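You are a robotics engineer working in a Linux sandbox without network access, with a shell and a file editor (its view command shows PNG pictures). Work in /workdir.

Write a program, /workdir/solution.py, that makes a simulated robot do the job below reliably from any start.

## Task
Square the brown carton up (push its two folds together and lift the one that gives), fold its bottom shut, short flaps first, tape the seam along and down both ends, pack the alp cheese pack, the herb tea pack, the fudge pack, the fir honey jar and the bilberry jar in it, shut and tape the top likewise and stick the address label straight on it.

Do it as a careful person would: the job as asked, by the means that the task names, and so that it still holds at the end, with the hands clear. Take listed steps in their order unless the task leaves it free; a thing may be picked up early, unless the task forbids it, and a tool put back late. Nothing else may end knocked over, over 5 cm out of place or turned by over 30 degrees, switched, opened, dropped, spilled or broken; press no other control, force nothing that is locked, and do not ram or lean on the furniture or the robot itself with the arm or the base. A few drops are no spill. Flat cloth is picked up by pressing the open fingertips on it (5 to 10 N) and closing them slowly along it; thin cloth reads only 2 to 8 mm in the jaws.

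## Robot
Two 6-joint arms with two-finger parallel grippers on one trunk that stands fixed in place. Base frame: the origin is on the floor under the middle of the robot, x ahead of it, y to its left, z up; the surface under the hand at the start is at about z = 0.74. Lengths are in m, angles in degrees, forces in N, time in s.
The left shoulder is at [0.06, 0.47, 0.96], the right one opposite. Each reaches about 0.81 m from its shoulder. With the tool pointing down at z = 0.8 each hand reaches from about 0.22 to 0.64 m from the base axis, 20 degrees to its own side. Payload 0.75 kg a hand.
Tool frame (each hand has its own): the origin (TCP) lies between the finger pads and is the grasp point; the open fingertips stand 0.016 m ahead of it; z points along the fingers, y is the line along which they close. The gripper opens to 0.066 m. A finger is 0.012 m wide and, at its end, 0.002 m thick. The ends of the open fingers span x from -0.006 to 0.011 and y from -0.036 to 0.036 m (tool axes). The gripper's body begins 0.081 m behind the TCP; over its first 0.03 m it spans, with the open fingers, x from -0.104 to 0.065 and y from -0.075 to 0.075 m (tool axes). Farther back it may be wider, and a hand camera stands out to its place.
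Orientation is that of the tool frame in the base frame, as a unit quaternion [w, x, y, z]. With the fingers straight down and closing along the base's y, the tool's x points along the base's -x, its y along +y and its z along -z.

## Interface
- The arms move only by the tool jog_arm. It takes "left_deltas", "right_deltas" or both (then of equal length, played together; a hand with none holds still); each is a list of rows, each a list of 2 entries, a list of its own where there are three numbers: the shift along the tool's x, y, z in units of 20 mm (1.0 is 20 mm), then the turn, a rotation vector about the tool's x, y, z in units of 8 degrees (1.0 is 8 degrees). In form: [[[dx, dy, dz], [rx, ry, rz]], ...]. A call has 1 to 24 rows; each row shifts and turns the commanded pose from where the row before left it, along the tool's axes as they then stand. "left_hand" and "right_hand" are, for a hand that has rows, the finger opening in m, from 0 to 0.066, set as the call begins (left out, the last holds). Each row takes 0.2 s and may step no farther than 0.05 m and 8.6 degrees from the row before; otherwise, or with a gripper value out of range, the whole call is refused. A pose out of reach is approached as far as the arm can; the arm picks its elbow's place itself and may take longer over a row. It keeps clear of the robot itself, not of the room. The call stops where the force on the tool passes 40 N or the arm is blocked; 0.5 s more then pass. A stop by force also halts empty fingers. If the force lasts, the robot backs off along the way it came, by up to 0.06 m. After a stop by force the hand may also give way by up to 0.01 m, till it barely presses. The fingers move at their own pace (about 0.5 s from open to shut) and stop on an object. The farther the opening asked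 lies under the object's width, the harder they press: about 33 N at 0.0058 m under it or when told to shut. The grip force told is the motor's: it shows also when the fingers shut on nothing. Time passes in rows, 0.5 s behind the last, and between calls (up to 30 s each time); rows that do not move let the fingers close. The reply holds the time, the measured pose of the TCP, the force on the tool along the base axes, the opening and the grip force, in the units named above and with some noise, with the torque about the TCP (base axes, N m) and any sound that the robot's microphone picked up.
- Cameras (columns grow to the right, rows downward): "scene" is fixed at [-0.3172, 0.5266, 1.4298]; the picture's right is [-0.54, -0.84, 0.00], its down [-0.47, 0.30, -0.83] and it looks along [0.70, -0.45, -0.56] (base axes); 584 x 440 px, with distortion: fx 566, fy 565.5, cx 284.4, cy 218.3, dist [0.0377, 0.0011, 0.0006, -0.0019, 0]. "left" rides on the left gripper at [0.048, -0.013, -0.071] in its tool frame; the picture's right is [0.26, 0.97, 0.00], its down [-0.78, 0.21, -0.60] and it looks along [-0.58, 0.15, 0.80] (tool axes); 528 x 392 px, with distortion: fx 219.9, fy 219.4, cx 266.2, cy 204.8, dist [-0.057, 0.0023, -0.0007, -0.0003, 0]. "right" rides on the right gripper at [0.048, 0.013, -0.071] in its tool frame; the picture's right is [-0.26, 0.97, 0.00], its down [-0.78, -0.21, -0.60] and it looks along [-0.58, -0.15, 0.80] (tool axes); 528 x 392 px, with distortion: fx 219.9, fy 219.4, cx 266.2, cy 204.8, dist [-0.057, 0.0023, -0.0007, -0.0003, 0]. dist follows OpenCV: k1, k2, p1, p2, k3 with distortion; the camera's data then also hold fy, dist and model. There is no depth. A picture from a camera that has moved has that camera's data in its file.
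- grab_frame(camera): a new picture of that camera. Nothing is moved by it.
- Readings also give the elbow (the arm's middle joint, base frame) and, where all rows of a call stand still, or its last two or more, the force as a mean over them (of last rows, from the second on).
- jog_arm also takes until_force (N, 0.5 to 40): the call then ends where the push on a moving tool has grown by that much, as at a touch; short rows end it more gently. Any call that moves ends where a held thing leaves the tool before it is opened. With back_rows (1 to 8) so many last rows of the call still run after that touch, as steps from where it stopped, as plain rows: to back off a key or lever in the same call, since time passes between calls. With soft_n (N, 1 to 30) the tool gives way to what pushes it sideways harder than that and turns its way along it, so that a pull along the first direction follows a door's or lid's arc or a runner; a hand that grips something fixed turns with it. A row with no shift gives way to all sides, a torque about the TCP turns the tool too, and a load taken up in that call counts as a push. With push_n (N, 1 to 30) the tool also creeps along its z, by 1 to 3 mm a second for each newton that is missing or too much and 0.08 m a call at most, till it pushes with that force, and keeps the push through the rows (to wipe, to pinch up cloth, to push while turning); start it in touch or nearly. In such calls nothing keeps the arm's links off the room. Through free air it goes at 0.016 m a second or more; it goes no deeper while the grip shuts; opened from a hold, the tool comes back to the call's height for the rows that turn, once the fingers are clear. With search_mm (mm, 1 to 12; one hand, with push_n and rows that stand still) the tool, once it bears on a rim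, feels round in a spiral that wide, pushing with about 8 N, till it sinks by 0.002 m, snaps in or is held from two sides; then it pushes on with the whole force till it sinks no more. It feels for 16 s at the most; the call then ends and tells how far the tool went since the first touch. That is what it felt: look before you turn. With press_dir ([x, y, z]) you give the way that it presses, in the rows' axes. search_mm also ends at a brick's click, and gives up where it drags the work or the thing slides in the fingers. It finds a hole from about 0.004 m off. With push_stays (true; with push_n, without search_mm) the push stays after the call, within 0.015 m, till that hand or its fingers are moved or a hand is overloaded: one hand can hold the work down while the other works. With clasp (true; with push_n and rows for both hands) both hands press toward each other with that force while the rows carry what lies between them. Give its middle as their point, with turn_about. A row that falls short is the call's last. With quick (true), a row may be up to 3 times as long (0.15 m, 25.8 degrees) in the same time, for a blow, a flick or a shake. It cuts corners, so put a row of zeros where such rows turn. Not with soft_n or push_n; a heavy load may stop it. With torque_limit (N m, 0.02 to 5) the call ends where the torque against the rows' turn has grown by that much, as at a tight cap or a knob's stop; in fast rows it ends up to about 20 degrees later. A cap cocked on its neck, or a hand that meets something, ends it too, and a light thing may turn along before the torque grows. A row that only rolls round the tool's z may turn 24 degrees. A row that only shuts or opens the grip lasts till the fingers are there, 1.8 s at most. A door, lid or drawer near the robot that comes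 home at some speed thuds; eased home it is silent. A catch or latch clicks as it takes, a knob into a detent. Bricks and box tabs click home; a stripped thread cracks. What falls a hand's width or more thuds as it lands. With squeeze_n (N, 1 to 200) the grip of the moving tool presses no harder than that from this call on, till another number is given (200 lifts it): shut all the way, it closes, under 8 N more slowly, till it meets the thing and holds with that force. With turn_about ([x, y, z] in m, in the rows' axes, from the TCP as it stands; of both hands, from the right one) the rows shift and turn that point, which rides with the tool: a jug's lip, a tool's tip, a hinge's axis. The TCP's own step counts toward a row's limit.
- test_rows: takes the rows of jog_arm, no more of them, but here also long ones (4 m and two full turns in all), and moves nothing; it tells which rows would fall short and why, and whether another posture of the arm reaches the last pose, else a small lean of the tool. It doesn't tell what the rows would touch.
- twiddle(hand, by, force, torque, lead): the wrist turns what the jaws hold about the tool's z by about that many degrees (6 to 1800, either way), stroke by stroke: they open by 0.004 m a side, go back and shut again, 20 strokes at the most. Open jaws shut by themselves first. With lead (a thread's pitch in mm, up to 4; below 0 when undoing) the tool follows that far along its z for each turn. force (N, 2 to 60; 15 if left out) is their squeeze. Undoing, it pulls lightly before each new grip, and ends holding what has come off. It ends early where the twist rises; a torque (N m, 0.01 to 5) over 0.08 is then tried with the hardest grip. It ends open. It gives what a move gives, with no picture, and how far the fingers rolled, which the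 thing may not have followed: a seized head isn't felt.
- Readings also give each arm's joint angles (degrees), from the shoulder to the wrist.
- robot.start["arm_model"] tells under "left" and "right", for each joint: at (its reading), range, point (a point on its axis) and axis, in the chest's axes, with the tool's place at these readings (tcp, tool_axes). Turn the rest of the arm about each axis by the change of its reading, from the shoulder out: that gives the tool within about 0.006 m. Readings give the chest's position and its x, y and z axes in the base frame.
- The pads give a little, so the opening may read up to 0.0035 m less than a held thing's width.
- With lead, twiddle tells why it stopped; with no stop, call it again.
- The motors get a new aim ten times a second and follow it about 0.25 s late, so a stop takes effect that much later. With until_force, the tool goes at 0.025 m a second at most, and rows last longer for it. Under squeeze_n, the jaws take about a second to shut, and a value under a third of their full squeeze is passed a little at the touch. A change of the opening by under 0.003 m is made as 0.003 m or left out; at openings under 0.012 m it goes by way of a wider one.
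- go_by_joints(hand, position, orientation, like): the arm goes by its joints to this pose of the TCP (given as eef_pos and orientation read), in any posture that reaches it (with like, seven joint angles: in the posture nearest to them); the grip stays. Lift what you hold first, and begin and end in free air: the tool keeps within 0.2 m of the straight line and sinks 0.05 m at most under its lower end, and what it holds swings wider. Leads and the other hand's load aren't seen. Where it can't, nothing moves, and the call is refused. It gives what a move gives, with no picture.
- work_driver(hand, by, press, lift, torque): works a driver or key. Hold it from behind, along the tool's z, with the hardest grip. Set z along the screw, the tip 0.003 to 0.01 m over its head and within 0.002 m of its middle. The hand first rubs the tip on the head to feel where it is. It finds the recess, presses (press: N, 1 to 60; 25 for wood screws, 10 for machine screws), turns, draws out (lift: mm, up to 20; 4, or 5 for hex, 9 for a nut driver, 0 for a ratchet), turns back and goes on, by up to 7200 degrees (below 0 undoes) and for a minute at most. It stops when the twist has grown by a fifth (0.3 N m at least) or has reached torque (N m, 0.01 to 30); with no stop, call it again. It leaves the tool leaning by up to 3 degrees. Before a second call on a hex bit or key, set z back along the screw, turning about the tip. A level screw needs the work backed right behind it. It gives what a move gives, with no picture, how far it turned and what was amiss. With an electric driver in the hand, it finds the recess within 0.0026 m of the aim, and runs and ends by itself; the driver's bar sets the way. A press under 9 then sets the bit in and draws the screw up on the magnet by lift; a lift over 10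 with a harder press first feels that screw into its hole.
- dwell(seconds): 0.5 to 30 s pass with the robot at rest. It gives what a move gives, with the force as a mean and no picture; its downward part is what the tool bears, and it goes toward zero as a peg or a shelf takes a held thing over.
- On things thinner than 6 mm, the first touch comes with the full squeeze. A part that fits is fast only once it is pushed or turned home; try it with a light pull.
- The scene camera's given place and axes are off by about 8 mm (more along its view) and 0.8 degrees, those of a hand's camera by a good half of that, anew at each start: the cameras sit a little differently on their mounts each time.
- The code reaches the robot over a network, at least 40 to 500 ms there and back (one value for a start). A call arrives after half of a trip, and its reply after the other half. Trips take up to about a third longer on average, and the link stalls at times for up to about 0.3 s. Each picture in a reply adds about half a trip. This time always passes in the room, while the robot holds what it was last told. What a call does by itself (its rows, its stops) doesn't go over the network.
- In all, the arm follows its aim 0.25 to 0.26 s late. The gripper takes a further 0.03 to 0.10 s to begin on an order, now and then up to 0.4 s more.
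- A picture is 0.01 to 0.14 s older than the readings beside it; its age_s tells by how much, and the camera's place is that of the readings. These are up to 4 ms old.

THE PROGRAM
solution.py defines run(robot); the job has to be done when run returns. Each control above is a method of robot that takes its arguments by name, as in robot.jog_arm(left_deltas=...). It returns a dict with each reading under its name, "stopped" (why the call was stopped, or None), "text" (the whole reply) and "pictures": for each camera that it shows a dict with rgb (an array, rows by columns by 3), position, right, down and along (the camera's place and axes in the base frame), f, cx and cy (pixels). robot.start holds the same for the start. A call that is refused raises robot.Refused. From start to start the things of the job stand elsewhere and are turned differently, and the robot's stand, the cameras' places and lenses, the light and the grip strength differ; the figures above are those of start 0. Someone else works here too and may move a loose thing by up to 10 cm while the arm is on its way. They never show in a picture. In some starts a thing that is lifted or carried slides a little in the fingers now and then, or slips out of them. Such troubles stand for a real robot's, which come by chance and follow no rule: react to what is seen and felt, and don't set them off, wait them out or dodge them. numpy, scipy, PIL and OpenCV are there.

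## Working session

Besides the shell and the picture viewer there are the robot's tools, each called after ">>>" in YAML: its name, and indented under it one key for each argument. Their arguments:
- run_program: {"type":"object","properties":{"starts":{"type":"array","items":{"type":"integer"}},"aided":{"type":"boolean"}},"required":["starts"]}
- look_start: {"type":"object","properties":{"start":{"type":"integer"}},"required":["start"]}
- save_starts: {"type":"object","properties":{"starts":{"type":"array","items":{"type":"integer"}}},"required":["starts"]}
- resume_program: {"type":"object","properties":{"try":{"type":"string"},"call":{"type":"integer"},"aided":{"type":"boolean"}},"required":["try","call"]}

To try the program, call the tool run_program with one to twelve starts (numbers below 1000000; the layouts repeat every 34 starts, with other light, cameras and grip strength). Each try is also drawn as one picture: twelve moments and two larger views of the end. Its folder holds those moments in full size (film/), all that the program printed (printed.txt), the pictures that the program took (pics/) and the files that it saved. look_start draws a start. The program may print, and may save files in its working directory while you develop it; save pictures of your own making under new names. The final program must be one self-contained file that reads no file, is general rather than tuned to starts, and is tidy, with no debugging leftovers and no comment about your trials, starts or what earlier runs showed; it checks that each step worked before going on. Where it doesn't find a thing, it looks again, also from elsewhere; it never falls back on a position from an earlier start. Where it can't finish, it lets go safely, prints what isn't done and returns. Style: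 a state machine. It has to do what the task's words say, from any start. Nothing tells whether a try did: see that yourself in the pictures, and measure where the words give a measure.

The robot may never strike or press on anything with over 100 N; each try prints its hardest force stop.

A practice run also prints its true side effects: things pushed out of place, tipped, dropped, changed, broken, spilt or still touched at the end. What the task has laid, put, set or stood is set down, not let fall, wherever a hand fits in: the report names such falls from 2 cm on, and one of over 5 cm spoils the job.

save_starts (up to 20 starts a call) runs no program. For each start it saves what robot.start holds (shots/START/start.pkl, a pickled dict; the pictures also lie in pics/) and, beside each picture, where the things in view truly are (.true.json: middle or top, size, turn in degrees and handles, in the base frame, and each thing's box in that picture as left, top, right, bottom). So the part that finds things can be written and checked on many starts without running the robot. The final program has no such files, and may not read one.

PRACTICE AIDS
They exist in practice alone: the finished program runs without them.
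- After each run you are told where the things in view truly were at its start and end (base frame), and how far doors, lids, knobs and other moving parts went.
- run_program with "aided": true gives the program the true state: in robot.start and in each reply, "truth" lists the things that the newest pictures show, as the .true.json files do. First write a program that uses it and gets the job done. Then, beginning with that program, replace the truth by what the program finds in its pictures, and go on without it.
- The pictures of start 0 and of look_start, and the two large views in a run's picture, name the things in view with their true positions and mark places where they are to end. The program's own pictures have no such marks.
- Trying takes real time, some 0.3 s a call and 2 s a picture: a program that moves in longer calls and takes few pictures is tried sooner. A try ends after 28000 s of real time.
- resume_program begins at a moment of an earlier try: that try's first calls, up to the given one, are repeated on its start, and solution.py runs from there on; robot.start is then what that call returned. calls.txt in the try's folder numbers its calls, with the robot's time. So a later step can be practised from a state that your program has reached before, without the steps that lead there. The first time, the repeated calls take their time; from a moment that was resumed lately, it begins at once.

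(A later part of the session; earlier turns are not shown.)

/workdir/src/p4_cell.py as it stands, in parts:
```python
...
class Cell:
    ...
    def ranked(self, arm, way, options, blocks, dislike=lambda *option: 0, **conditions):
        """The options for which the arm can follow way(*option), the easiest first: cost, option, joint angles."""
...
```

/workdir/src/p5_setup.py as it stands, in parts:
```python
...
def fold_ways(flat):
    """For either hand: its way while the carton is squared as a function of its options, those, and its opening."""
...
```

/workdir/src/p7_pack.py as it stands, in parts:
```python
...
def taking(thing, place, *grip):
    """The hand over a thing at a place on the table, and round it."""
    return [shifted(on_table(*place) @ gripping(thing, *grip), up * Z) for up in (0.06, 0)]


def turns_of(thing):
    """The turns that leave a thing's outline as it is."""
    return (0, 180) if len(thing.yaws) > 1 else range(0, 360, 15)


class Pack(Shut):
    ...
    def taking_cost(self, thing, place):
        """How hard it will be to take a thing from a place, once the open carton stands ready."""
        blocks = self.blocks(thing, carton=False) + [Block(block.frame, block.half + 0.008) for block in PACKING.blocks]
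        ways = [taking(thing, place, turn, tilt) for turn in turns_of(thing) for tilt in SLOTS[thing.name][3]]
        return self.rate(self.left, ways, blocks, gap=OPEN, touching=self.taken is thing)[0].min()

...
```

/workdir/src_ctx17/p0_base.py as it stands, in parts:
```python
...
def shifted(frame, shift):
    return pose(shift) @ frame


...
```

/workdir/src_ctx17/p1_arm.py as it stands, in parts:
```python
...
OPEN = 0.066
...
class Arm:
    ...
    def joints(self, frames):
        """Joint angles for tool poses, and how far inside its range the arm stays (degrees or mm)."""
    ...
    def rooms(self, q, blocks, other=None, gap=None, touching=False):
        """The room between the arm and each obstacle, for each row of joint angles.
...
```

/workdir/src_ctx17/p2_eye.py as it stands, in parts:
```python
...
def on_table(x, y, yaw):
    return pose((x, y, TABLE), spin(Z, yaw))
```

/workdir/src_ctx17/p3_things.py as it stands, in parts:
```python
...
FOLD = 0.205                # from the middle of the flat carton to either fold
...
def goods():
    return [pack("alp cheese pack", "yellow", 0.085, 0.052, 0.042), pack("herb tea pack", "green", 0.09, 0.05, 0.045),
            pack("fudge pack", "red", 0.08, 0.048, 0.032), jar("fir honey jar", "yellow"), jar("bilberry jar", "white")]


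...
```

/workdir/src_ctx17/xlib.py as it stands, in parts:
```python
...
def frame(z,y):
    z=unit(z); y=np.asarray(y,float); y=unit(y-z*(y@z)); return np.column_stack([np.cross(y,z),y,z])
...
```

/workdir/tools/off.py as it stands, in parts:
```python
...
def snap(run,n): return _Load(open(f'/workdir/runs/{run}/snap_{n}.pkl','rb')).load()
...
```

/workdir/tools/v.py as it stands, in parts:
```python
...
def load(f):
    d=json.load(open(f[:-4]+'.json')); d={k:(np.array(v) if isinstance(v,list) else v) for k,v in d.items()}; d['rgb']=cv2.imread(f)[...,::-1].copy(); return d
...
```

```bash
cd /workdir && cat src/p7_pack.py; cat src/p9_job.py
```

```text
# ---------------------------------------------------------------- turning over and packing

CLASP = 13
TURNING = vec(0.37, -0.03, 0.97)
FLOOR = -HINGES[0] + BOARD / 2
# Where the goods go: along and across the seam, their turn, and tilts of the hand that are easy there.
# They stand staggered, which leaves room for the fingers.
SLOTS = {"alp cheese pack": (-0.068, -0.026, 0, (-30, -18, 18, 30)), "herb tea pack": (0.07, -0.031, 90, (-24, -12, 0, 12)),
         "fudge pack": (0.008, 0.037, 90, (-18, -6, 6)), "fir honey jar": (-0.062, 0.044, 0, (-30, -18, 18)),
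         "bilberry jar": (0.07, 0.05, 0, (-30, -12, 12))}
TILTS = range(-36, 37, 6)
SPLAYED = -46               # where the top flaps rest once they are bent outward
PACKING = Carton(on_table(*TOP_PLACE) @ pose(SITTING * Z), upper=np.full(4, float(SPLAYED)))


def clasping(frame, arm, pitch, height, back, swing, roll):
    """The open hand with one of the carton's upright corners between its fingertips."""
    slant = (52 if arm.name == "left" else 45) + swing
    outward, across = heading(-slant), heading(90 - slant)
    point = vec(END, -SIDE, height) + (back - OPEN / 2 * sin(2 * slant)) * outward + OPEN / 2 * cos(2 * slant) * across
    axes = spin(across, pitch) @ axes_from(-outward, -across) @ spin(Z, roll)
    return frame @ pose(axes=spin(Z, 90 + 90 * arm.mirror)) @ at_tip(point, axes)


def diagonal(frame):
    """The direction from the corner that the right hand clasps to that of the left."""
    return frame[:3, :3] @ unit(vec(END, -SIDE, 0))


def gripping(thing, turn, tilt, lean=0):
    """The hand across a thing, in that thing's frame. It tilts along the thing and leans across it."""
    return pose((thing.high[2] - 0.011) * Z, spin(Z, turn) @ spin(Y, tilt) @ spin(X, lean) @ DOWN) @ pose(-0.009 * Z)


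def taking(thing, place, *grip):
    """The hand over a thing at a place on the table, and round it."""
    return [shifted(on_table(*place) @ gripping(thing, *grip), up * Z) for up in (0.06, 0)]


def turns_of(thing):
    """The turns that leave a thing's outline as it is."""
    return (0, 180) if len(thing.yaws) > 1 else range(0, 360, 15)


class Pack(Shut):
    """The steps from the taped bottom to the filled carton."""

    turned = None           # the carton as it is to stand once it is turned over
    packed = 0              # how many of the goods are in it
    taken = None            # the thing in the left hand
    slant = 0, 0            # how the hand tilts and leans over it

    def lead_clasped(self, legs, height):
        """Clasps two corners of the carton, leads it along some legs and lets go.

        Each leg is a list of the carton's frames, each with the share of its full slope that a hand has there.
        """
        body, stages = self.body, [stage for leg in legs for stage in leg]

        def hand(arm, stage, pitch, *option, back=0.0):
            return clasping(stage[0], arm, pitch * stage[1], height, back, *option)

        def ranking(arm):
            return self.ranked(arm, lambda *option: [hand(arm, stages[0], *option, back=0.05)]
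                               + [hand(arm, stage, *option) for stage in stages] + [hand(arm, stages[-1], *option, back=0.05)],
                               itertools.product((35, 22, 48), (0, -8, 8), ROLLS),
                               self.blocks(carton=False), lambda pitch, swing, _: abs(pitch - 35) / 50 + abs(swing) / 20, gap=OPEN)

        def hands(leg, back=0.0):
            return {arm: [hand(arm, stage, *option, back=back) for stage in leg] for arm, option in chosen.items()}

        def squeeze(stage, force):
            return {arm: arm.mirror * force * diagonal(stage[0]) for arm in self.arms}

        chosen = self.choose_pair(*map(ranking, self.arms), (OPEN, OPEN), lambda left, right: abs(left[0] - right[0]) / 50)
        starts = {arm: way[0] for arm, way in hands(stages[:1], 0.02).items()}
        self.approach(starts, dict.fromkeys(starts, OPEN), {arm: -0.04 * start[:3, 2] for arm, start in starts.items()},
                      self.confirm_carton)
        body.move(hands(stages[:1]), rows=8, rest=2, push=squeeze(stages[0], CLASP))
        for leg in legs:
            slack = sum((arm.where - arm.target)[:3, 3] @ unit(arm.push) for arm in self.arms)
            say('slack', round(slack, 4), true_box())
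            if slack > 0.014:
                raise Trouble("the carton is not between the hands")
            body.move(hands(leg), step=0.015, turn=5, push=squeeze(leg[-1], CLASP))
        body.move(hands(stages[-1:], 0.005), rows=6, push=squeeze(stages[-1], 0))
        body.move(hands(stages[-1:], 0.05), step=0.015)

    def slide(self, goal):
        """Slides the standing carton to another frame."""
        start = self.carton.frame
        frames = between(shifted(start, 0.004 * Z), shifted(goal, 0.004 * Z), np.linspace(0, 1, 5))
        self.lead_clasped([[(start, -1)] + [(frame, -1) for frame in frames] + [(shifted(goal, -0.003 * Z), -1)]], 0.015)
        self.carton.frame = goal
        self.inspect(0.02, (1, 6, 1, 6))

    def draw(self, goal):
        """Draws the standing carton to another frame by one of its upright flaps."""
        start = self.carton.frame
        turned = pose(start[:3, 3] + 0.3 * (goal - start)[:3, 3], goal[:3, :3])
        self.carry_carton([start, *between(shifted(start, 0.002 * Z), shifted(turned, 0.002 * Z), np.linspace(0, 1, 6)), goal, goal])
        self.carton.frame = goal

    def bring_back(self):
        """After a mishap, brings the carton back if it has been pushed far, and names the state to go on with."""
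        if self.attempt < 2:
            self.inspect(0.03, 8)
            start, goal = self.carton.frame, self.work_place()
            if np.linalg.norm((start - goal)[:2, 3]) > 0.045 or abs(turn_between(start, goal)[2]) > 25:
                (self.draw if abs(self.carton.upper[1]) < 8 else self.slide)(goal)
        return self.task

    def place_for_taping(self):
        """Slides the carton back to its place, should it have got out of the tape gun's reach, or too close to something."""
        self.inspect(0.02, (1, 6, 1, 6), SHUT)
        frames = self.carton.frame, self.work_place()
        now, there = self.taping_costs(frames) + self.standing_costs(frames) + crowding(footprints(frames), gun_room(self.gun))
        say('place costs', round(now, 2), round(there, 2))
        if now > max(0.7, there + 0.3) and self.attempt < 3:
            self.slide(frames[1])

    def tidy_gun(self):
        """Brings the tape gun back to where it belongs if it lies too far off, and first makes room for it."""
        for _ in range(3):
            off = np.linalg.inv(self.gun_home.block.frame) @ self.gun.block.frame
            say('gun off', off[:2, 3], azimuth(off[:3, 0]))
            if np.linalg.norm(off[:2, 3]) < 0.04 and abs(azimuth(off[:3, 0])) < 26:
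                return
            self.find_gun()
            start = self.carton.frame
            shifts = vec(*itertools.product(np.arange(-2, 7) / 100, np.arange(0, 13) / 100, [0]))
            frames = [shifted(start, shift) for shift in shifts]
            outlines, costs = footprints(frames), self.standing_costs(frames) + [effort(shift) for shift in shifts]
            gun, costs = min(((gun, costs + cost + crowding(outlines, gun_room(gun))) for gun, cost in self.homes()),
                             key=lambda home: home[1].min())
            if shifts[costs.argmin()].any():
                self.slide(frames[costs.argmin()])
            self.shift_gun(gun.place)
        raise Trouble("the tape gun does not stay where it is put")

    def turning_place(self):
        """A point on the table round which the carton can turn without meeting anything."""
        points = vec(*itertools.product(np.arange(35, 45) / 100, np.arange(-10, 9) / 100, [TABLE + 0.005]))
        clear = np.min([block.distance(points) for block in self.blocks(carton=False)], 0) - np.hypot(END, SIDE)
        return points[np.argmin(np.linalg.norm(points[:, :2] - (0.37, -0.02), axis=1) + 3 * np.maximum(0.025 - clear, 0)
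                                + 9 * np.maximum(self.edge + 0.08 - points[:, 0], 0)), :2]

    def turn_over(self):
        """Lifts the carton by two opposite corners and turns it about the line between them."""
        self.inspect(0.02, 2)
        start, end = self.carton.frame, vec(*self.turning_place(), TABLE + SITTING)
        middle, yaw = TURNING + (end - TURNING) * (0.6, 0.6, 0), 90 - azimuth(diagonal(start))
        rising = [(pose(start[:3, 3] + (middle - start[:3, 3]) * (k * k, k * k, k), spin(Z, yaw * k * k) @ start[:3, :3]), k / 2 - 1)
                  for k in np.linspace(0, 1, 5)]
        turning = [(pose(middle, spin(Y, angle) @ rising[-1][0][:3, :3]), -cos(angle) / 2) for angle in range(15, 181, 15)]
        axes = turning[-1][0][:3, :3]
        sinking = [(pose(end + (middle - end) * (k * k, k * k, k) - 0.002 * Z, axes), 1 - k / 2) for k in (0.7, 0.4, 0.1, 0)]
        self.turned = Carton(pose(end, axes @ spin(X, 180)), lower=np.full(4, 90.0))
        self.lead_clasped([rising[:2], rising[2:], turning, sinking], -0.02)
        self.carton = self.turned
        self.inspect(0.02)
        self.upright, self.turned = True, None

    def find_turned(self):
        """After a mishap, finds out which way up the carton stands, and names the state to go on with."""
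        centre = self.carton.frame[:2, 3]
        guesses = [("turn_over", Carton(on_table(*centre, yaw) @ pose(STANDING * Z), upper=np.full(4, 90.0))) for yaw in (90, 150)]
        guesses += [("align", self.turned)] if self.turned else []
        state, self.carton = self.likeliest(guesses)
        self.upright = state == "align"
        return state

    def align(self):
        """Brings the open carton to where it is to be packed and taped."""
        for _ in range(3):
            self.inspect(0.02)
            start, goal = self.carton.frame, self.work_place()
            if np.linalg.norm((start - goal)[:2, 3]) < 0.012 and abs(turn_between(start, goal)[2]) < 5:
                return
            self.draw(goal)
        raise Trouble("the carton does not stay where it is put")

    def splay(self):
        """Bends the top flaps outward, out of the hand's way."""
        if self.attempt:
            self.measure_flaps(0, 1, 2, 3)
        for first, flaps in (1, {self.left: 3, self.right: 1}), (0, {self.left: 0, self.right: 2}):
            angles = self.carton.upper[first::2]
            if max(angles) > -30:
                stages = [(angle, 0.068) for angle in np.linspace(max(angles) + 4, -88, 10)]
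                self.push_flaps({arm: (flap, stages) for arm, flap in flaps.items()}, 1, 10)
                self.carton.upper[first::2] = SPLAYED
        self.measure_flaps(0, 1, 2, 3)
        if max(self.carton.upper) > -30:
            raise Trouble("a flap still stands in the way")

    def slot(self, thing, turn=0, skew=0):
        """The frame in which a thing is let go in the carton. It may be skewed, to stand on one edge."""
        along, across, yaw, _ = SLOTS[thing.name]
        rest = pose((along, across, FLOOR + 0.02 + thing.high[1] * abs(sin(skew))), spin(Z, yaw + turn) @ spin(X, skew))
        return self.carton.frame @ rest @ pose(-0.02 * Z)

    def ways_in(self, thing, *slant):
        """The ranked ways to put a thing into its slot. The flaps give way, so they count as splayed farther."""
        def way(turn, skew):
            return [shifted(self.slot(thing, turn, skew) @ gripping(thing, 0, *slant), up * Z) for up in (0.125, 0.05, 0.004)]

        blocks = replace(self.carton, upper=self.carton.upper - 15).panel_blocks[:8]
        blocks += [Block.spanning(other.low, other.high, self.slot(other)) for other in self.goods[:self.packed]]
        return self.ranked(self.left, way, itertools.product(turns_of(thing), (0, -6, 6, -12, 12)), blocks,
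                           lambda _, skew: abs(skew) / 30, gap=2 * thing.high[1] + 0.008, touching=self.taken is thing)

    def taking_cost(self, thing, place):
        """How hard it will be to take a thing from a place, once the open carton stands ready."""
        blocks = self.blocks(thing, carton=False) + [Block(block.frame, block.half + 0.008) for block in PACKING.blocks]
        ways = [taking(thing, place, turn, tilt) for turn in turns_of(thing) for tilt in SLOTS[thing.name][3]]
        return self.rate(self.left, ways, blocks, gap=OPEN, touching=self.taken is thing)[0].min()

    def take(self, thing, slants, dislike):
        """Takes up a thing with the left hand, at the easiest of some slants."""
        body, left = self.body, self.left
        carton = replace(self.carton, upper=self.carton.upper - 15).blocks if self.carton else []
        grip = self.choose(left, lambda *grip: taking(thing, thing.place, *grip),
                           [(turn, *slant) for turn in turns_of(thing) for slant in slants], self.blocks(thing, carton=False) + carton,
                           lambda _, *slant: dislike(*slant), gap=OPEN, touching=False)
        say(thing.name, grip)
        above, goal = taking(thing, thing.place, *grip)
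        self.approach({left: goal}, {left: OPEN}, {left: 0.06 * Z}, lambda: self.confirm_thing(thing), 0.012)
        body.grip(left, 0, squeeze_n=thing.squeeze)
        body.stay(left, rows=3)
        self.slant = grip[1:]
        self.hold_thing(thing)
        self.check_grip()
        body.move({left: shifted(above, 0.02 * Z)}, step=0.012)

    def put_aside(self):
        """Sets the thing in the left hand down on the table, at the nearest free place from which it is easy to take."""
        body, left, thing = self.body, self.left, self.taken
        blocks = self.blocks()
        points = [vec(x, y, TABLE + 0.005) for x in np.arange(max(self.edge + 0.07, 0.28), 0.56, 0.025)
                  for y in np.arange(0.22, 0.53, 0.025)]
        clear = {tuple(point[:2]): room(point, blocks) for point in points}
        points = sorted(clear, key=lambda point: np.linalg.norm(point - left.tip[:2]) + 8 * max(0.11 - clear[point], 0))
        places = [(*point, yaw) for point in points[:40] if clear[point] > 0.06 for yaw in range(0, 360, 30)]
        place = self.choose(left, lambda *place: taking(thing, place, 0, *self.slant), places, blocks,
                            lambda *place: 4 * self.taking_cost(thing, place) + points.index(place[:2]) / 60,
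                            gap=OPEN, touching=True)
        above, goal = taking(thing, place, 0, *self.slant)
        say('aside', thing.name, np.round(place, 2), self.taking_cost(thing, place))
        self.approach({left: shifted(goal, 0.003 * Z)}, {}, {left: 0.06 * Z}, self.check_grip, 0.008)
        self.check_grip()
        body.grip(left, OPEN, squeeze_n=200)
        thing.place = vec(*place)
        self.loose.append(thing)
        self.hold_thing(None)
        body.move({left: above})

    def shift_thing(self, thing):
        self.take(thing, list(itertools.product(range(-42, 43, 6), (0, -8, 8, -16, 16))),
                  lambda tilt, lean: abs(tilt) / 60 + abs(lean) / 20)
        self.put_aside()

    def gather(self):
        """While the table is still flat, moves the goods that would be hard to take once the open carton stands there."""
        if self.taken:
            self.put_aside()
        for thing in self.goods:
            if self.taking_cost(thing, thing.place) > 1.3 and self.attempt < 3:
                self.find_thing(thing, arm=self.left)
                self.shift_thing(thing)

    def pick(self):
        """Takes up the next of the goods at a tilt that also suits its slot. Failing that, it is moved to a better place."""
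        thing = self.goods[self.packed]
        if self.taken:
            return
        self.find_thing(thing, arm=self.left)
        costs = {}
        for tilt in TILTS:
            with suppress(Trouble):
                costs[tilt, 0] = self.ways_in(thing, tilt)[0][0]
        try:
            self.take(thing, costs, lambda tilt, _: costs[tilt, 0] + abs(tilt) / 100)
        except NoWay:
            self.shift_thing(thing)
            raise

    def hold_thing(self, thing):
        """Notes that the left hand holds a thing, or nothing any more."""
        self.taken = thing
        if thing is None:
            return self.left.hold()
        held, reach = np.linalg.inv(gripping(thing, 0, *self.slant)), thing.high[0] - thing.high[1]
        self.left.hold(held, vec(*[(x, 0, thing.high[2] / 2, 0.031) for x in (-reach, 0, reach)]), 1.5, 40)
        self.loose.remove(thing)

    def holds_thing(self):
        return abs(self.body.opening(self.left) - 2 * self.taken.high[1] + 0.001) < 0.005

    def check_grip(self):
        if not self.holds_thing():
            raise Trouble(f"the {self.taken.name} is not in the hand")

    def lose_thing(self):
        """Notes that the thing has slipped out of the hand: into the carton, or else to be sought below it."""
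        self.taken.place[:2] = self.left.tip[:2]
        if self.upright and np.all(np.abs(within(self.carton.frame, self.left.tip)[:2]) < (END - 0.015, SIDE - 0.015)):
            self.packed += 1
        else:
            self.loose.append(self.taken)
        self.hold_thing(None)

    def put(self):
        """Sets the thing in the left hand down in its slot."""
        body, left, thing = self.body, self.left, self.taken
        if thing is None:
            return self.after_packing()
        self.check_grip()
        self.inspect(flaps=3)
        self.travel({self.right: RESTING})
        goal = shifted(self.slot(thing, *self.ways_in(thing, *self.slant)[0][1]) @ gripping(thing, 0, *self.slant), 0.004 * Z)
        self.approach({left: shifted(goal, 0.062 * Z)}, {}, {left: 0.06 * Z}, self.confirm_carton)
        self.check_grip()
        body.trim(left)
        idle = body.force(left)[2]
        body.move({left: goal}, step=0.008, rest=2)
        say('lag', ((left.where - left.target)[:3, 3] * 1000).round(), body.force(left))
        if 1000 * (left.where - left.target)[2, 3] + body.force(left)[2] - idle > 17:
            raise Trouble(f"the {thing.name} does not go down into its slot")
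        self.check_grip()
        body.grip(left, 2 * thing.high[1] + 0.008, squeeze_n=200)
        self.hold_thing(None)
        self.packed += 1
        body.move({left: [shifted(goal, 0.11 * Z), left.drawn_in(shifted(goal, 0.15 * Z))]}, step=0.015)
        say('put', thing.name, true_thing(self, thing))
        return self.after_packing()

    def after_packing(self):
        return "pick" if self.packed < len(self.goods) else "fold_short_flaps"


# ---------------------------------------------------------------- the state machine

# Each state is a method, which may name the state to go on with. Otherwise the next one in this table follows.
STATES = {
    "survey": "find the things on the table",
    "gather": "bring the goods within easy reach",
    "make_room": "make room for squaring",
    "square": "square the carton up",
    "true_up": "make its walls stay square",
    "stand_up": "stand it on end",
    "fold_short_flaps": "fold the short flaps",
    "fold_long_flaps": "fold the long flaps",
    "place_for_taping": "place the carton for taping",
    "fetch_gun": "take up the tape gun",
    "tape": "tape the seam",
    "return_gun": "put the tape gun back",
    "check_tape": "check the tape",
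    "turn_over": "turn the carton over",
    "align": "place it for packing",
    "splay": "open its top",
    "pick": "take up the goods",
    "put": "pack the goods",
    "peel_label": "peel the label off",
    "stick_label": "stick the label on",
    "press_label": "press the label down",
    "tidy_gun": "leave the tape gun where it belongs",
    "rest": "take the hands clear",
}
# After trouble a state is tried again, but after these the carton has to be sought first.
RECOVERIES = {"square": "make_room", "stand_up": "find_fallen", "turn_over": "find_turned",
              "fold_short_flaps": "bring_back", "fold_long_flaps": "bring_back"}
TRIES = 4


class Job(Label):
    def __init__(self, robot):
        super().__init__(robot)
        self.state = self.task = "survey"
        self.failures = Counter()

    def step(self):
        """Runs one state. After trouble the hands withdraw, and the robot looks afresh and tries again."""
        order = [*STATES, "done"]
        stage = self.state, self.upright, self.packed
        self.task, self.attempt = self.state if self.state in STATES else self.task, self.failures[stage]
        try:
            self.state = getattr(self, self.state)() or order[order.index(self.state) + 1]
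        except (Trouble, self.robot.Refused) as trouble:
            print(f"While trying to {STATES[self.task]}: {trouble}.")
            say('TROUBLE', [(f.name, f.lineno) for f in traceback.extract_tb(trouble.__traceback__)][1:4])
            self.failures[stage] += 1
            self.withdraw()
            if self.failures[stage] >= TRIES:
                self.state = "give_up"
            else:
                self.state = getattr(trouble, "then", None) or RECOVERIES.get(self.state, self.state)

    def withdraw(self):
        """Notes what has left the hands, lets go of all that they aren't meant to hold, and backs them off."""
        body = self.body
        with suppress(Trouble, self.robot.Refused):
            body.move({arm: arm.where for arm in self.arms}, rows=2, rest=3, push=dict.fromkeys(self.arms, 0 * Z))
        if self.taken and not self.holds_thing():
            self.lose_thing()
        if self.held is not None and not self.holds_gun():
            self.lose_gun()
        for arm in self.arms:
            if not len(arm.load) and arm.gap <= 0.02 and body.opening(arm) > 0.0005:
                with suppress(Trouble, self.robot.Refused):
                    body.grip(arm, min(body.opening(arm) + 0.015, OPEN))
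        goals = {arm: self.way_out(arm) for arm in self.arms}
        for arms in self.arms, [self.left], [self.right]:
            with suppress(Trouble, self.robot.Refused):
                body.move({arm: goals[arm] for arm in arms}, step=0.012)

    def way_out(self, arm):
        """A pose a little back and up for a hand that is close to something."""
        close = arm.clearance(arm.aim, self.blocks())[0] < 0.05
        poses = [shifted(arm.target, up * Z) @ pose(-back * Z) for back, up in ((0.04, 0.04), (0, 0.05), (0.04, 0))]
        return next((hand for hand in poses if close and arm.joints(hand)[1] > -2), arm.target)

    def rest(self):
        self.travel({arm: RESTING for arm in self.arms}, {arm: OPEN for arm in self.arms if not len(arm.load)})

    def give_up(self):
        """Puts down what the hands hold, takes them clear and tells what is left."""
        for needed, action in ((self.taken, self.put_aside), (self.held is not None, self.return_gun),
                               (self.pinch, self.return_label), (True, self.rest)):
            if needed:
                with suppress(Trouble, self.robot.Refused):
                    action()
        end = "top" if self.upright else "bottom"
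        print(f"Giving up at the carton's {end}, with {self.packed} of {len(self.goods)} goods packed. "
              f"Not done: {STATES[self.task]}, and all that follows it.")
        return "done"


def run(robot):
    job = Job(robot)
    while job.state != "done":
        job.step()
```

```bash
cd /workdir && cat > tmp/a1.py <<'E'
exec(open('/workdir/tools/off.py').read())
j=snap('079_start53',88)
flat=on_table(*j.flat); print(j.flat,j.gun.place,j.edge,j.fixed[0].frame[:3,3])
for arm,way,opt in ((j.left,left_at_fold,(-0.025, 26, 20, 0)),(j.right,right_at_fold,(-0.018,0,0,0))):
    h=way(flat,2,FOLD+0.008,*opt)
    for b in (0,0.03,0.05,0.07):
        print(arm.name,b,*arm.joints(shifted(h,-b*h[:3,2])))
blocks=j.blocks(carton=False)
for arm,(way,choices,gap) in zip(j.arms,fold_ways(flat)):
    for e in j.ranked(arm,way,choices,blocks,gap=gap)[:8]: print(arm.name,round(e[0],2),e[1],e[2][0])
j=snap('079_start53',47)
for g in j.goods: print(g.name,g.place,j.taking_cost(g,g.place))
g=j.goods[1]
blocks=j.blocks(g,carton=False)
for turn in turns_of(g):
  for tilt in range(-42,43,12):
    for lean in (0,-16,16):
        w=taking(g,g.place,turn,tilt,lean); q,m=j.left.joints(np.array(w))
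        if m.min()>-5: print(turn,tilt,lean,m,j.left.rooms(q,blocks,None,OPEN,False).min(1))
print([b.frame[:3,3] for b in blocks])
E
python3 tmp/a1.py
```

```text
[0.426 0.084 5.996] [ 0.706 -0.229  0.264] 0.32999999999999985 [0.692 0.    0.8  ]
left 0 [ 17.85   23.653 133.561  77.839  18.869 149.731] 8.86935952089869
left 0.03 [ 15.927  17.322 135.73   65.852  20.944 160.617] 7.3834857715290525
left 0.05 [ 14.576  13.08  136.824  58.504  22.986 167.257] 0.7428363497443229
left 0.07 [ 13.169   8.862 137.622  52.008  25.548 173.068] -5.068039372704845
right 0 [41.851 43.654 80.522 16.374 48.085 25.698] 22.345889832249846
right 0.03 [41.121 39.766 81.595 15.816 50.961 25.949] 26.23412801486497
right 0.05 [40.627 37.32  81.975 15.452 53.065 26.135] 28.680330276089805
right 0.07 [40.128 34.998 82.091 15.103 55.309 26.328] 31.00236732405871
left 0.3 (-0.025, 26, 20, 0) [ 17.85   23.653 133.561  77.839  18.869 149.731]
left 0.33 (-0.025, 26, 20, 180) [ 17.85   23.653 133.561  77.839  18.869 -30.269]
left 0.74 (-0.025, 35, 20, 0) [ 13.411  25.82  137.239 103.893  27.164 119.549]
left 0.77 (-0.025, 35, 20, 180) [ 13.411  25.82  137.239 103.893  27.164 -60.451]
left 1.95 (0.025, 18, -20, 180) [ 15.188  32.612 108.936  27.782  41.516 -20.283]
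left 2.09 (0.025, 18, -20, 0) [ 15.188  32.612 108.936  27.782  41.516 159.717]
left 2.15 (0, 18, 20, 180) [ 19.574  25.507 124.374  37.068  21.032  11.819]
left 2.79 (0.025, 26, -20, 0) [ 11.176  34.345 108.691  38.133  45.159 147.886]
right 0.07 (-0.018, -15, 0, 0) [40.817 42.104 85.045 14.397 42.189 40.029]
right 0.07 (-0.018, -15, -20, 0) [40.817 42.104 85.045 14.397 42.189 40.029]
right 0.08 (-0.018, 0, 0, 0) [40.323 42.835 83.564 17.191 46.318 23.196]
right 0.08 (-0.018, 0, -20, 0) [40.323 42.835 83.564 17.191 46.318 23.196]
right 0.08 (0, -28, -20, 0) [40.154 43.981 81.242 10.424 41.922 55.176]
right 0.08 (0, -15, -20, 0) [39.638 44.487 80.216 14.047 44.795 39.557]
right 0.08 (0, 0, -20, 0) [39.17  45.278 78.615 16.684 48.99  22.964]
right 0.08 (0.018, -28, -20, 0) [39.022 46.505 76.128 10.279 44.637 54.507]
alp cheese pack [ 0.417  0.388 51.045] 0.0
herb tea pack [  0.6     0.37  -32.745] inf
fudge pack [ 0.621  0.511 21.566] 0.05717088267137511
fir honey jar [ 0.461  0.495 -0.   ] 0.0
bilberry jar [ 0.713  0.48  -0.   ] 3.4522837928086696e-06
0 -42 0 [11.462  9.304] [-0.015  0.079  0.036  0.038  0.037  0.516  0.467  0.447  0.523  0.626  0.259  0.558  0.025  0.227]
0 -42 -16 [30.497 22.885] [-0.007  0.064  0.036  0.026  0.056  0.524  0.475  0.454  0.527  0.635  0.269  0.594  0.018  0.239]
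0 -30 0 [20.975 14.036] [-0.015  0.077  0.055  0.046  0.055  0.511  0.462  0.441  0.517  0.621  0.28   0.559  0.025  0.238]
0 -30 -16 [28.757 22.056] [-0.008  0.061  0.055  0.036  0.071  0.523  0.474  0.453  0.526  0.635  0.283  0.595  0.017  0.249]
0 -30 16 [9.341 1.649] [-0.023  0.086  0.063  0.059  0.046  0.487  0.439  0.42   0.501  0.596  0.265  0.528  0.017  0.231]
0 -18 0 [30.571 24.446] [-0.028  0.074  0.077  0.054  0.076  0.506  0.457  0.436  0.51   0.614  0.29   0.565  0.025  0.251]
0 -18 -16 [24.444 18.596] [-0.011  0.058  0.075  0.042  0.088  0.521  0.472  0.451  0.524  0.631  0.284  0.601  0.017  0.261]
0 -18 16 [28.073 20.49 ] [-0.022  0.085  0.083  0.065  0.067  0.48   0.431  0.412  0.489  0.588  0.281  0.535  0.017  0.244]
0 -6 0 [23.809 18.517] [-0.056  0.071  0.099  0.061  0.097  0.498  0.448  0.428  0.502  0.604  0.285  0.577  0.026  0.265]
0 -6 -16 [17.211 12.181] [-0.027  0.055  0.096  0.049  0.107  0.516  0.465  0.444  0.517  0.626  0.279  0.612  0.017  0.275]
0 -6 16 [27.012 21.22 ] [-0.04   0.083  0.104  0.07   0.088  0.472  0.423  0.402  0.471  0.58   0.283  0.545  0.017  0.258]
0 6 0 [13.693  9.256] [-0.071  0.068  0.121  0.067  0.117  0.487  0.436  0.417  0.485  0.594  0.273  0.591  0.026  0.266]
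0 6 -16 [4.448 0.806] [-0.041  0.053  0.117  0.056  0.121  0.51   0.458  0.438  0.509  0.62   0.264  0.627  0.017  0.252]
0 6 16 [18.414 13.29 ] [-0.067  0.082  0.125  0.073  0.108  0.463  0.405  0.386  0.454  0.571  0.272  0.559  0.017  0.273]
0 18 16 [5.317 1.038] [-0.092  0.081  0.143  0.075  0.119  0.455  0.391  0.372  0.439  0.563  0.251  0.575  0.017  0.253]
180 -18 -16 [5.317 1.038] [-0.06   0.081  0.143  0.075  0.119  0.455  0.405  0.384  0.458  0.563  0.251  0.575  0.017  0.213]
180 -6 0 [9.171 8.874] [-0.048  0.068  0.118  0.067  0.117  0.487  0.437  0.417  0.49   0.594  0.273  0.591  0.026  0.221]
180 -6 -16 [ 0.057 -2.309] [-0.047  0.082  0.123  0.073  0.11   0.463  0.414  0.393  0.469  0.571  0.272  0.559  0.017  0.224]
180 -6 16 [4.448 0.806] [-0.026  0.053  0.112  0.056  0.121  0.51   0.458  0.438  0.509  0.62   0.264  0.627  0.017  0.215]
180 6 0 [12.181 12.59 ] [-0.029  0.071  0.09   0.061  0.096  0.498  0.448  0.428  0.503  0.604  0.285  0.577  0.026  0.238]
180 6 16 [17.211 12.181] [-0.016  0.055  0.084  0.049  0.109  0.516  0.465  0.444  0.517  0.626  0.279  0.612  0.017  0.233]
180 18 0 [19.192 21.407] [-0.015  0.074  0.061  0.054  0.071  0.506  0.457  0.436  0.51   0.614  0.29   0.565  0.025  0.251]
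180 18 16 [24.444 18.596] [-0.009  0.058  0.055  0.042  0.088  0.521  0.472  0.451  0.524  0.631  0.284  0.601  0.017  0.252]
180 30 0 [20.975 14.036] [-0.015  0.077  0.031  0.046  0.047  0.511  0.462  0.441  0.517  0.621  0.276  0.559  0.025  0.238]
180 30 16 [28.757 22.056] [-0.008  0.061  0.025  0.036  0.069  0.523  0.474  0.453  0.526  0.635  0.283  0.595  0.017  0.249]
180 42 0 [11.462  9.304] [-0.015  0.079  0.002  0.038  0.024  0.516  0.467  0.447  0.523  0.626  0.259  0.558  0.025  0.227]
180 42 16 [30.497 22.885] [-0.007  0.064 -0.005  0.026  0.054  0.524  0.475  0.454  0.527  0.635  0.269  0.594  0.018  0.239]
[array([0.692, 0.   , 0.8  ]), array([0.713, 0.48 , 0.764]), array([0.461, 0.495, 0.764]), array([0.621, 0.511, 0.756]), array([0.417, 0.388, 0.761]), array([ 0.475, -0.194,  0.763]), array([ 0.594, -0.178,  0.769]), array([ 0.594, -0.17 ,  0.769]), array([ 0.673, -0.217,  0.769]), array([ 0.559, -0.372,  0.777])]
```

```bash
cd /workdir && grep -n "def leaflet_block" -A32 src/p3_things.py; python3 - <<'E'
import pickle
L=pickle.load(open('/workdir/tmp/lay.pkl','rb'))
for st in sorted(L):
    t=L[st]['T'].get('leaflet')
    if t: print(st,t['centre'],t.get('size'),t['yaw'], None if L[st]['leaflet'] is None else L[st]['leaflet'][:3,3].round(3))
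E
```

```text
245:def leaflet_block(views, beyond):
246-    """The room that the leaflet takes up at the back of the table, found from the white along its foot."""
247-    white = (plan_view(views, "white", TABLE + 0.005) > 0.5) & (GRID[..., 0] > beyond) & (np.abs(GRID[..., 1]) < 0.45)
248-    cells = GRID[cv2.morphologyEx(white.astype(np.uint8), cv2.MORPH_OPEN, np.ones((1, 17))) > 0]
249-    foot = cells[:, 0].min() if len(cells) else GRID[-1, 0, 0]
250-    return Block.spanning((0, -0.36, -0.1), (0.2, 0.36, 0.31), pose((foot - 0.01, 0, TABLE), spin(Y, 22)))
4 [0.702, 0.076, 0.873] [0.42, 0.193, 0.265] -95.0 [0.722 0.    0.8  ]
8 [0.77, -0.124, 0.873] [0.42, 0.193, 0.265] -91.0 [0.792 0.    0.8  ]
13 [0.734, -0.009, 0.873] [0.42, 0.193, 0.265] -101.0 [0.732 0.    0.8  ]
21 [0.779, -0.1, 0.873] [0.42, 0.193, 0.265] -99.0 [0.797 0.    0.8  ]
```

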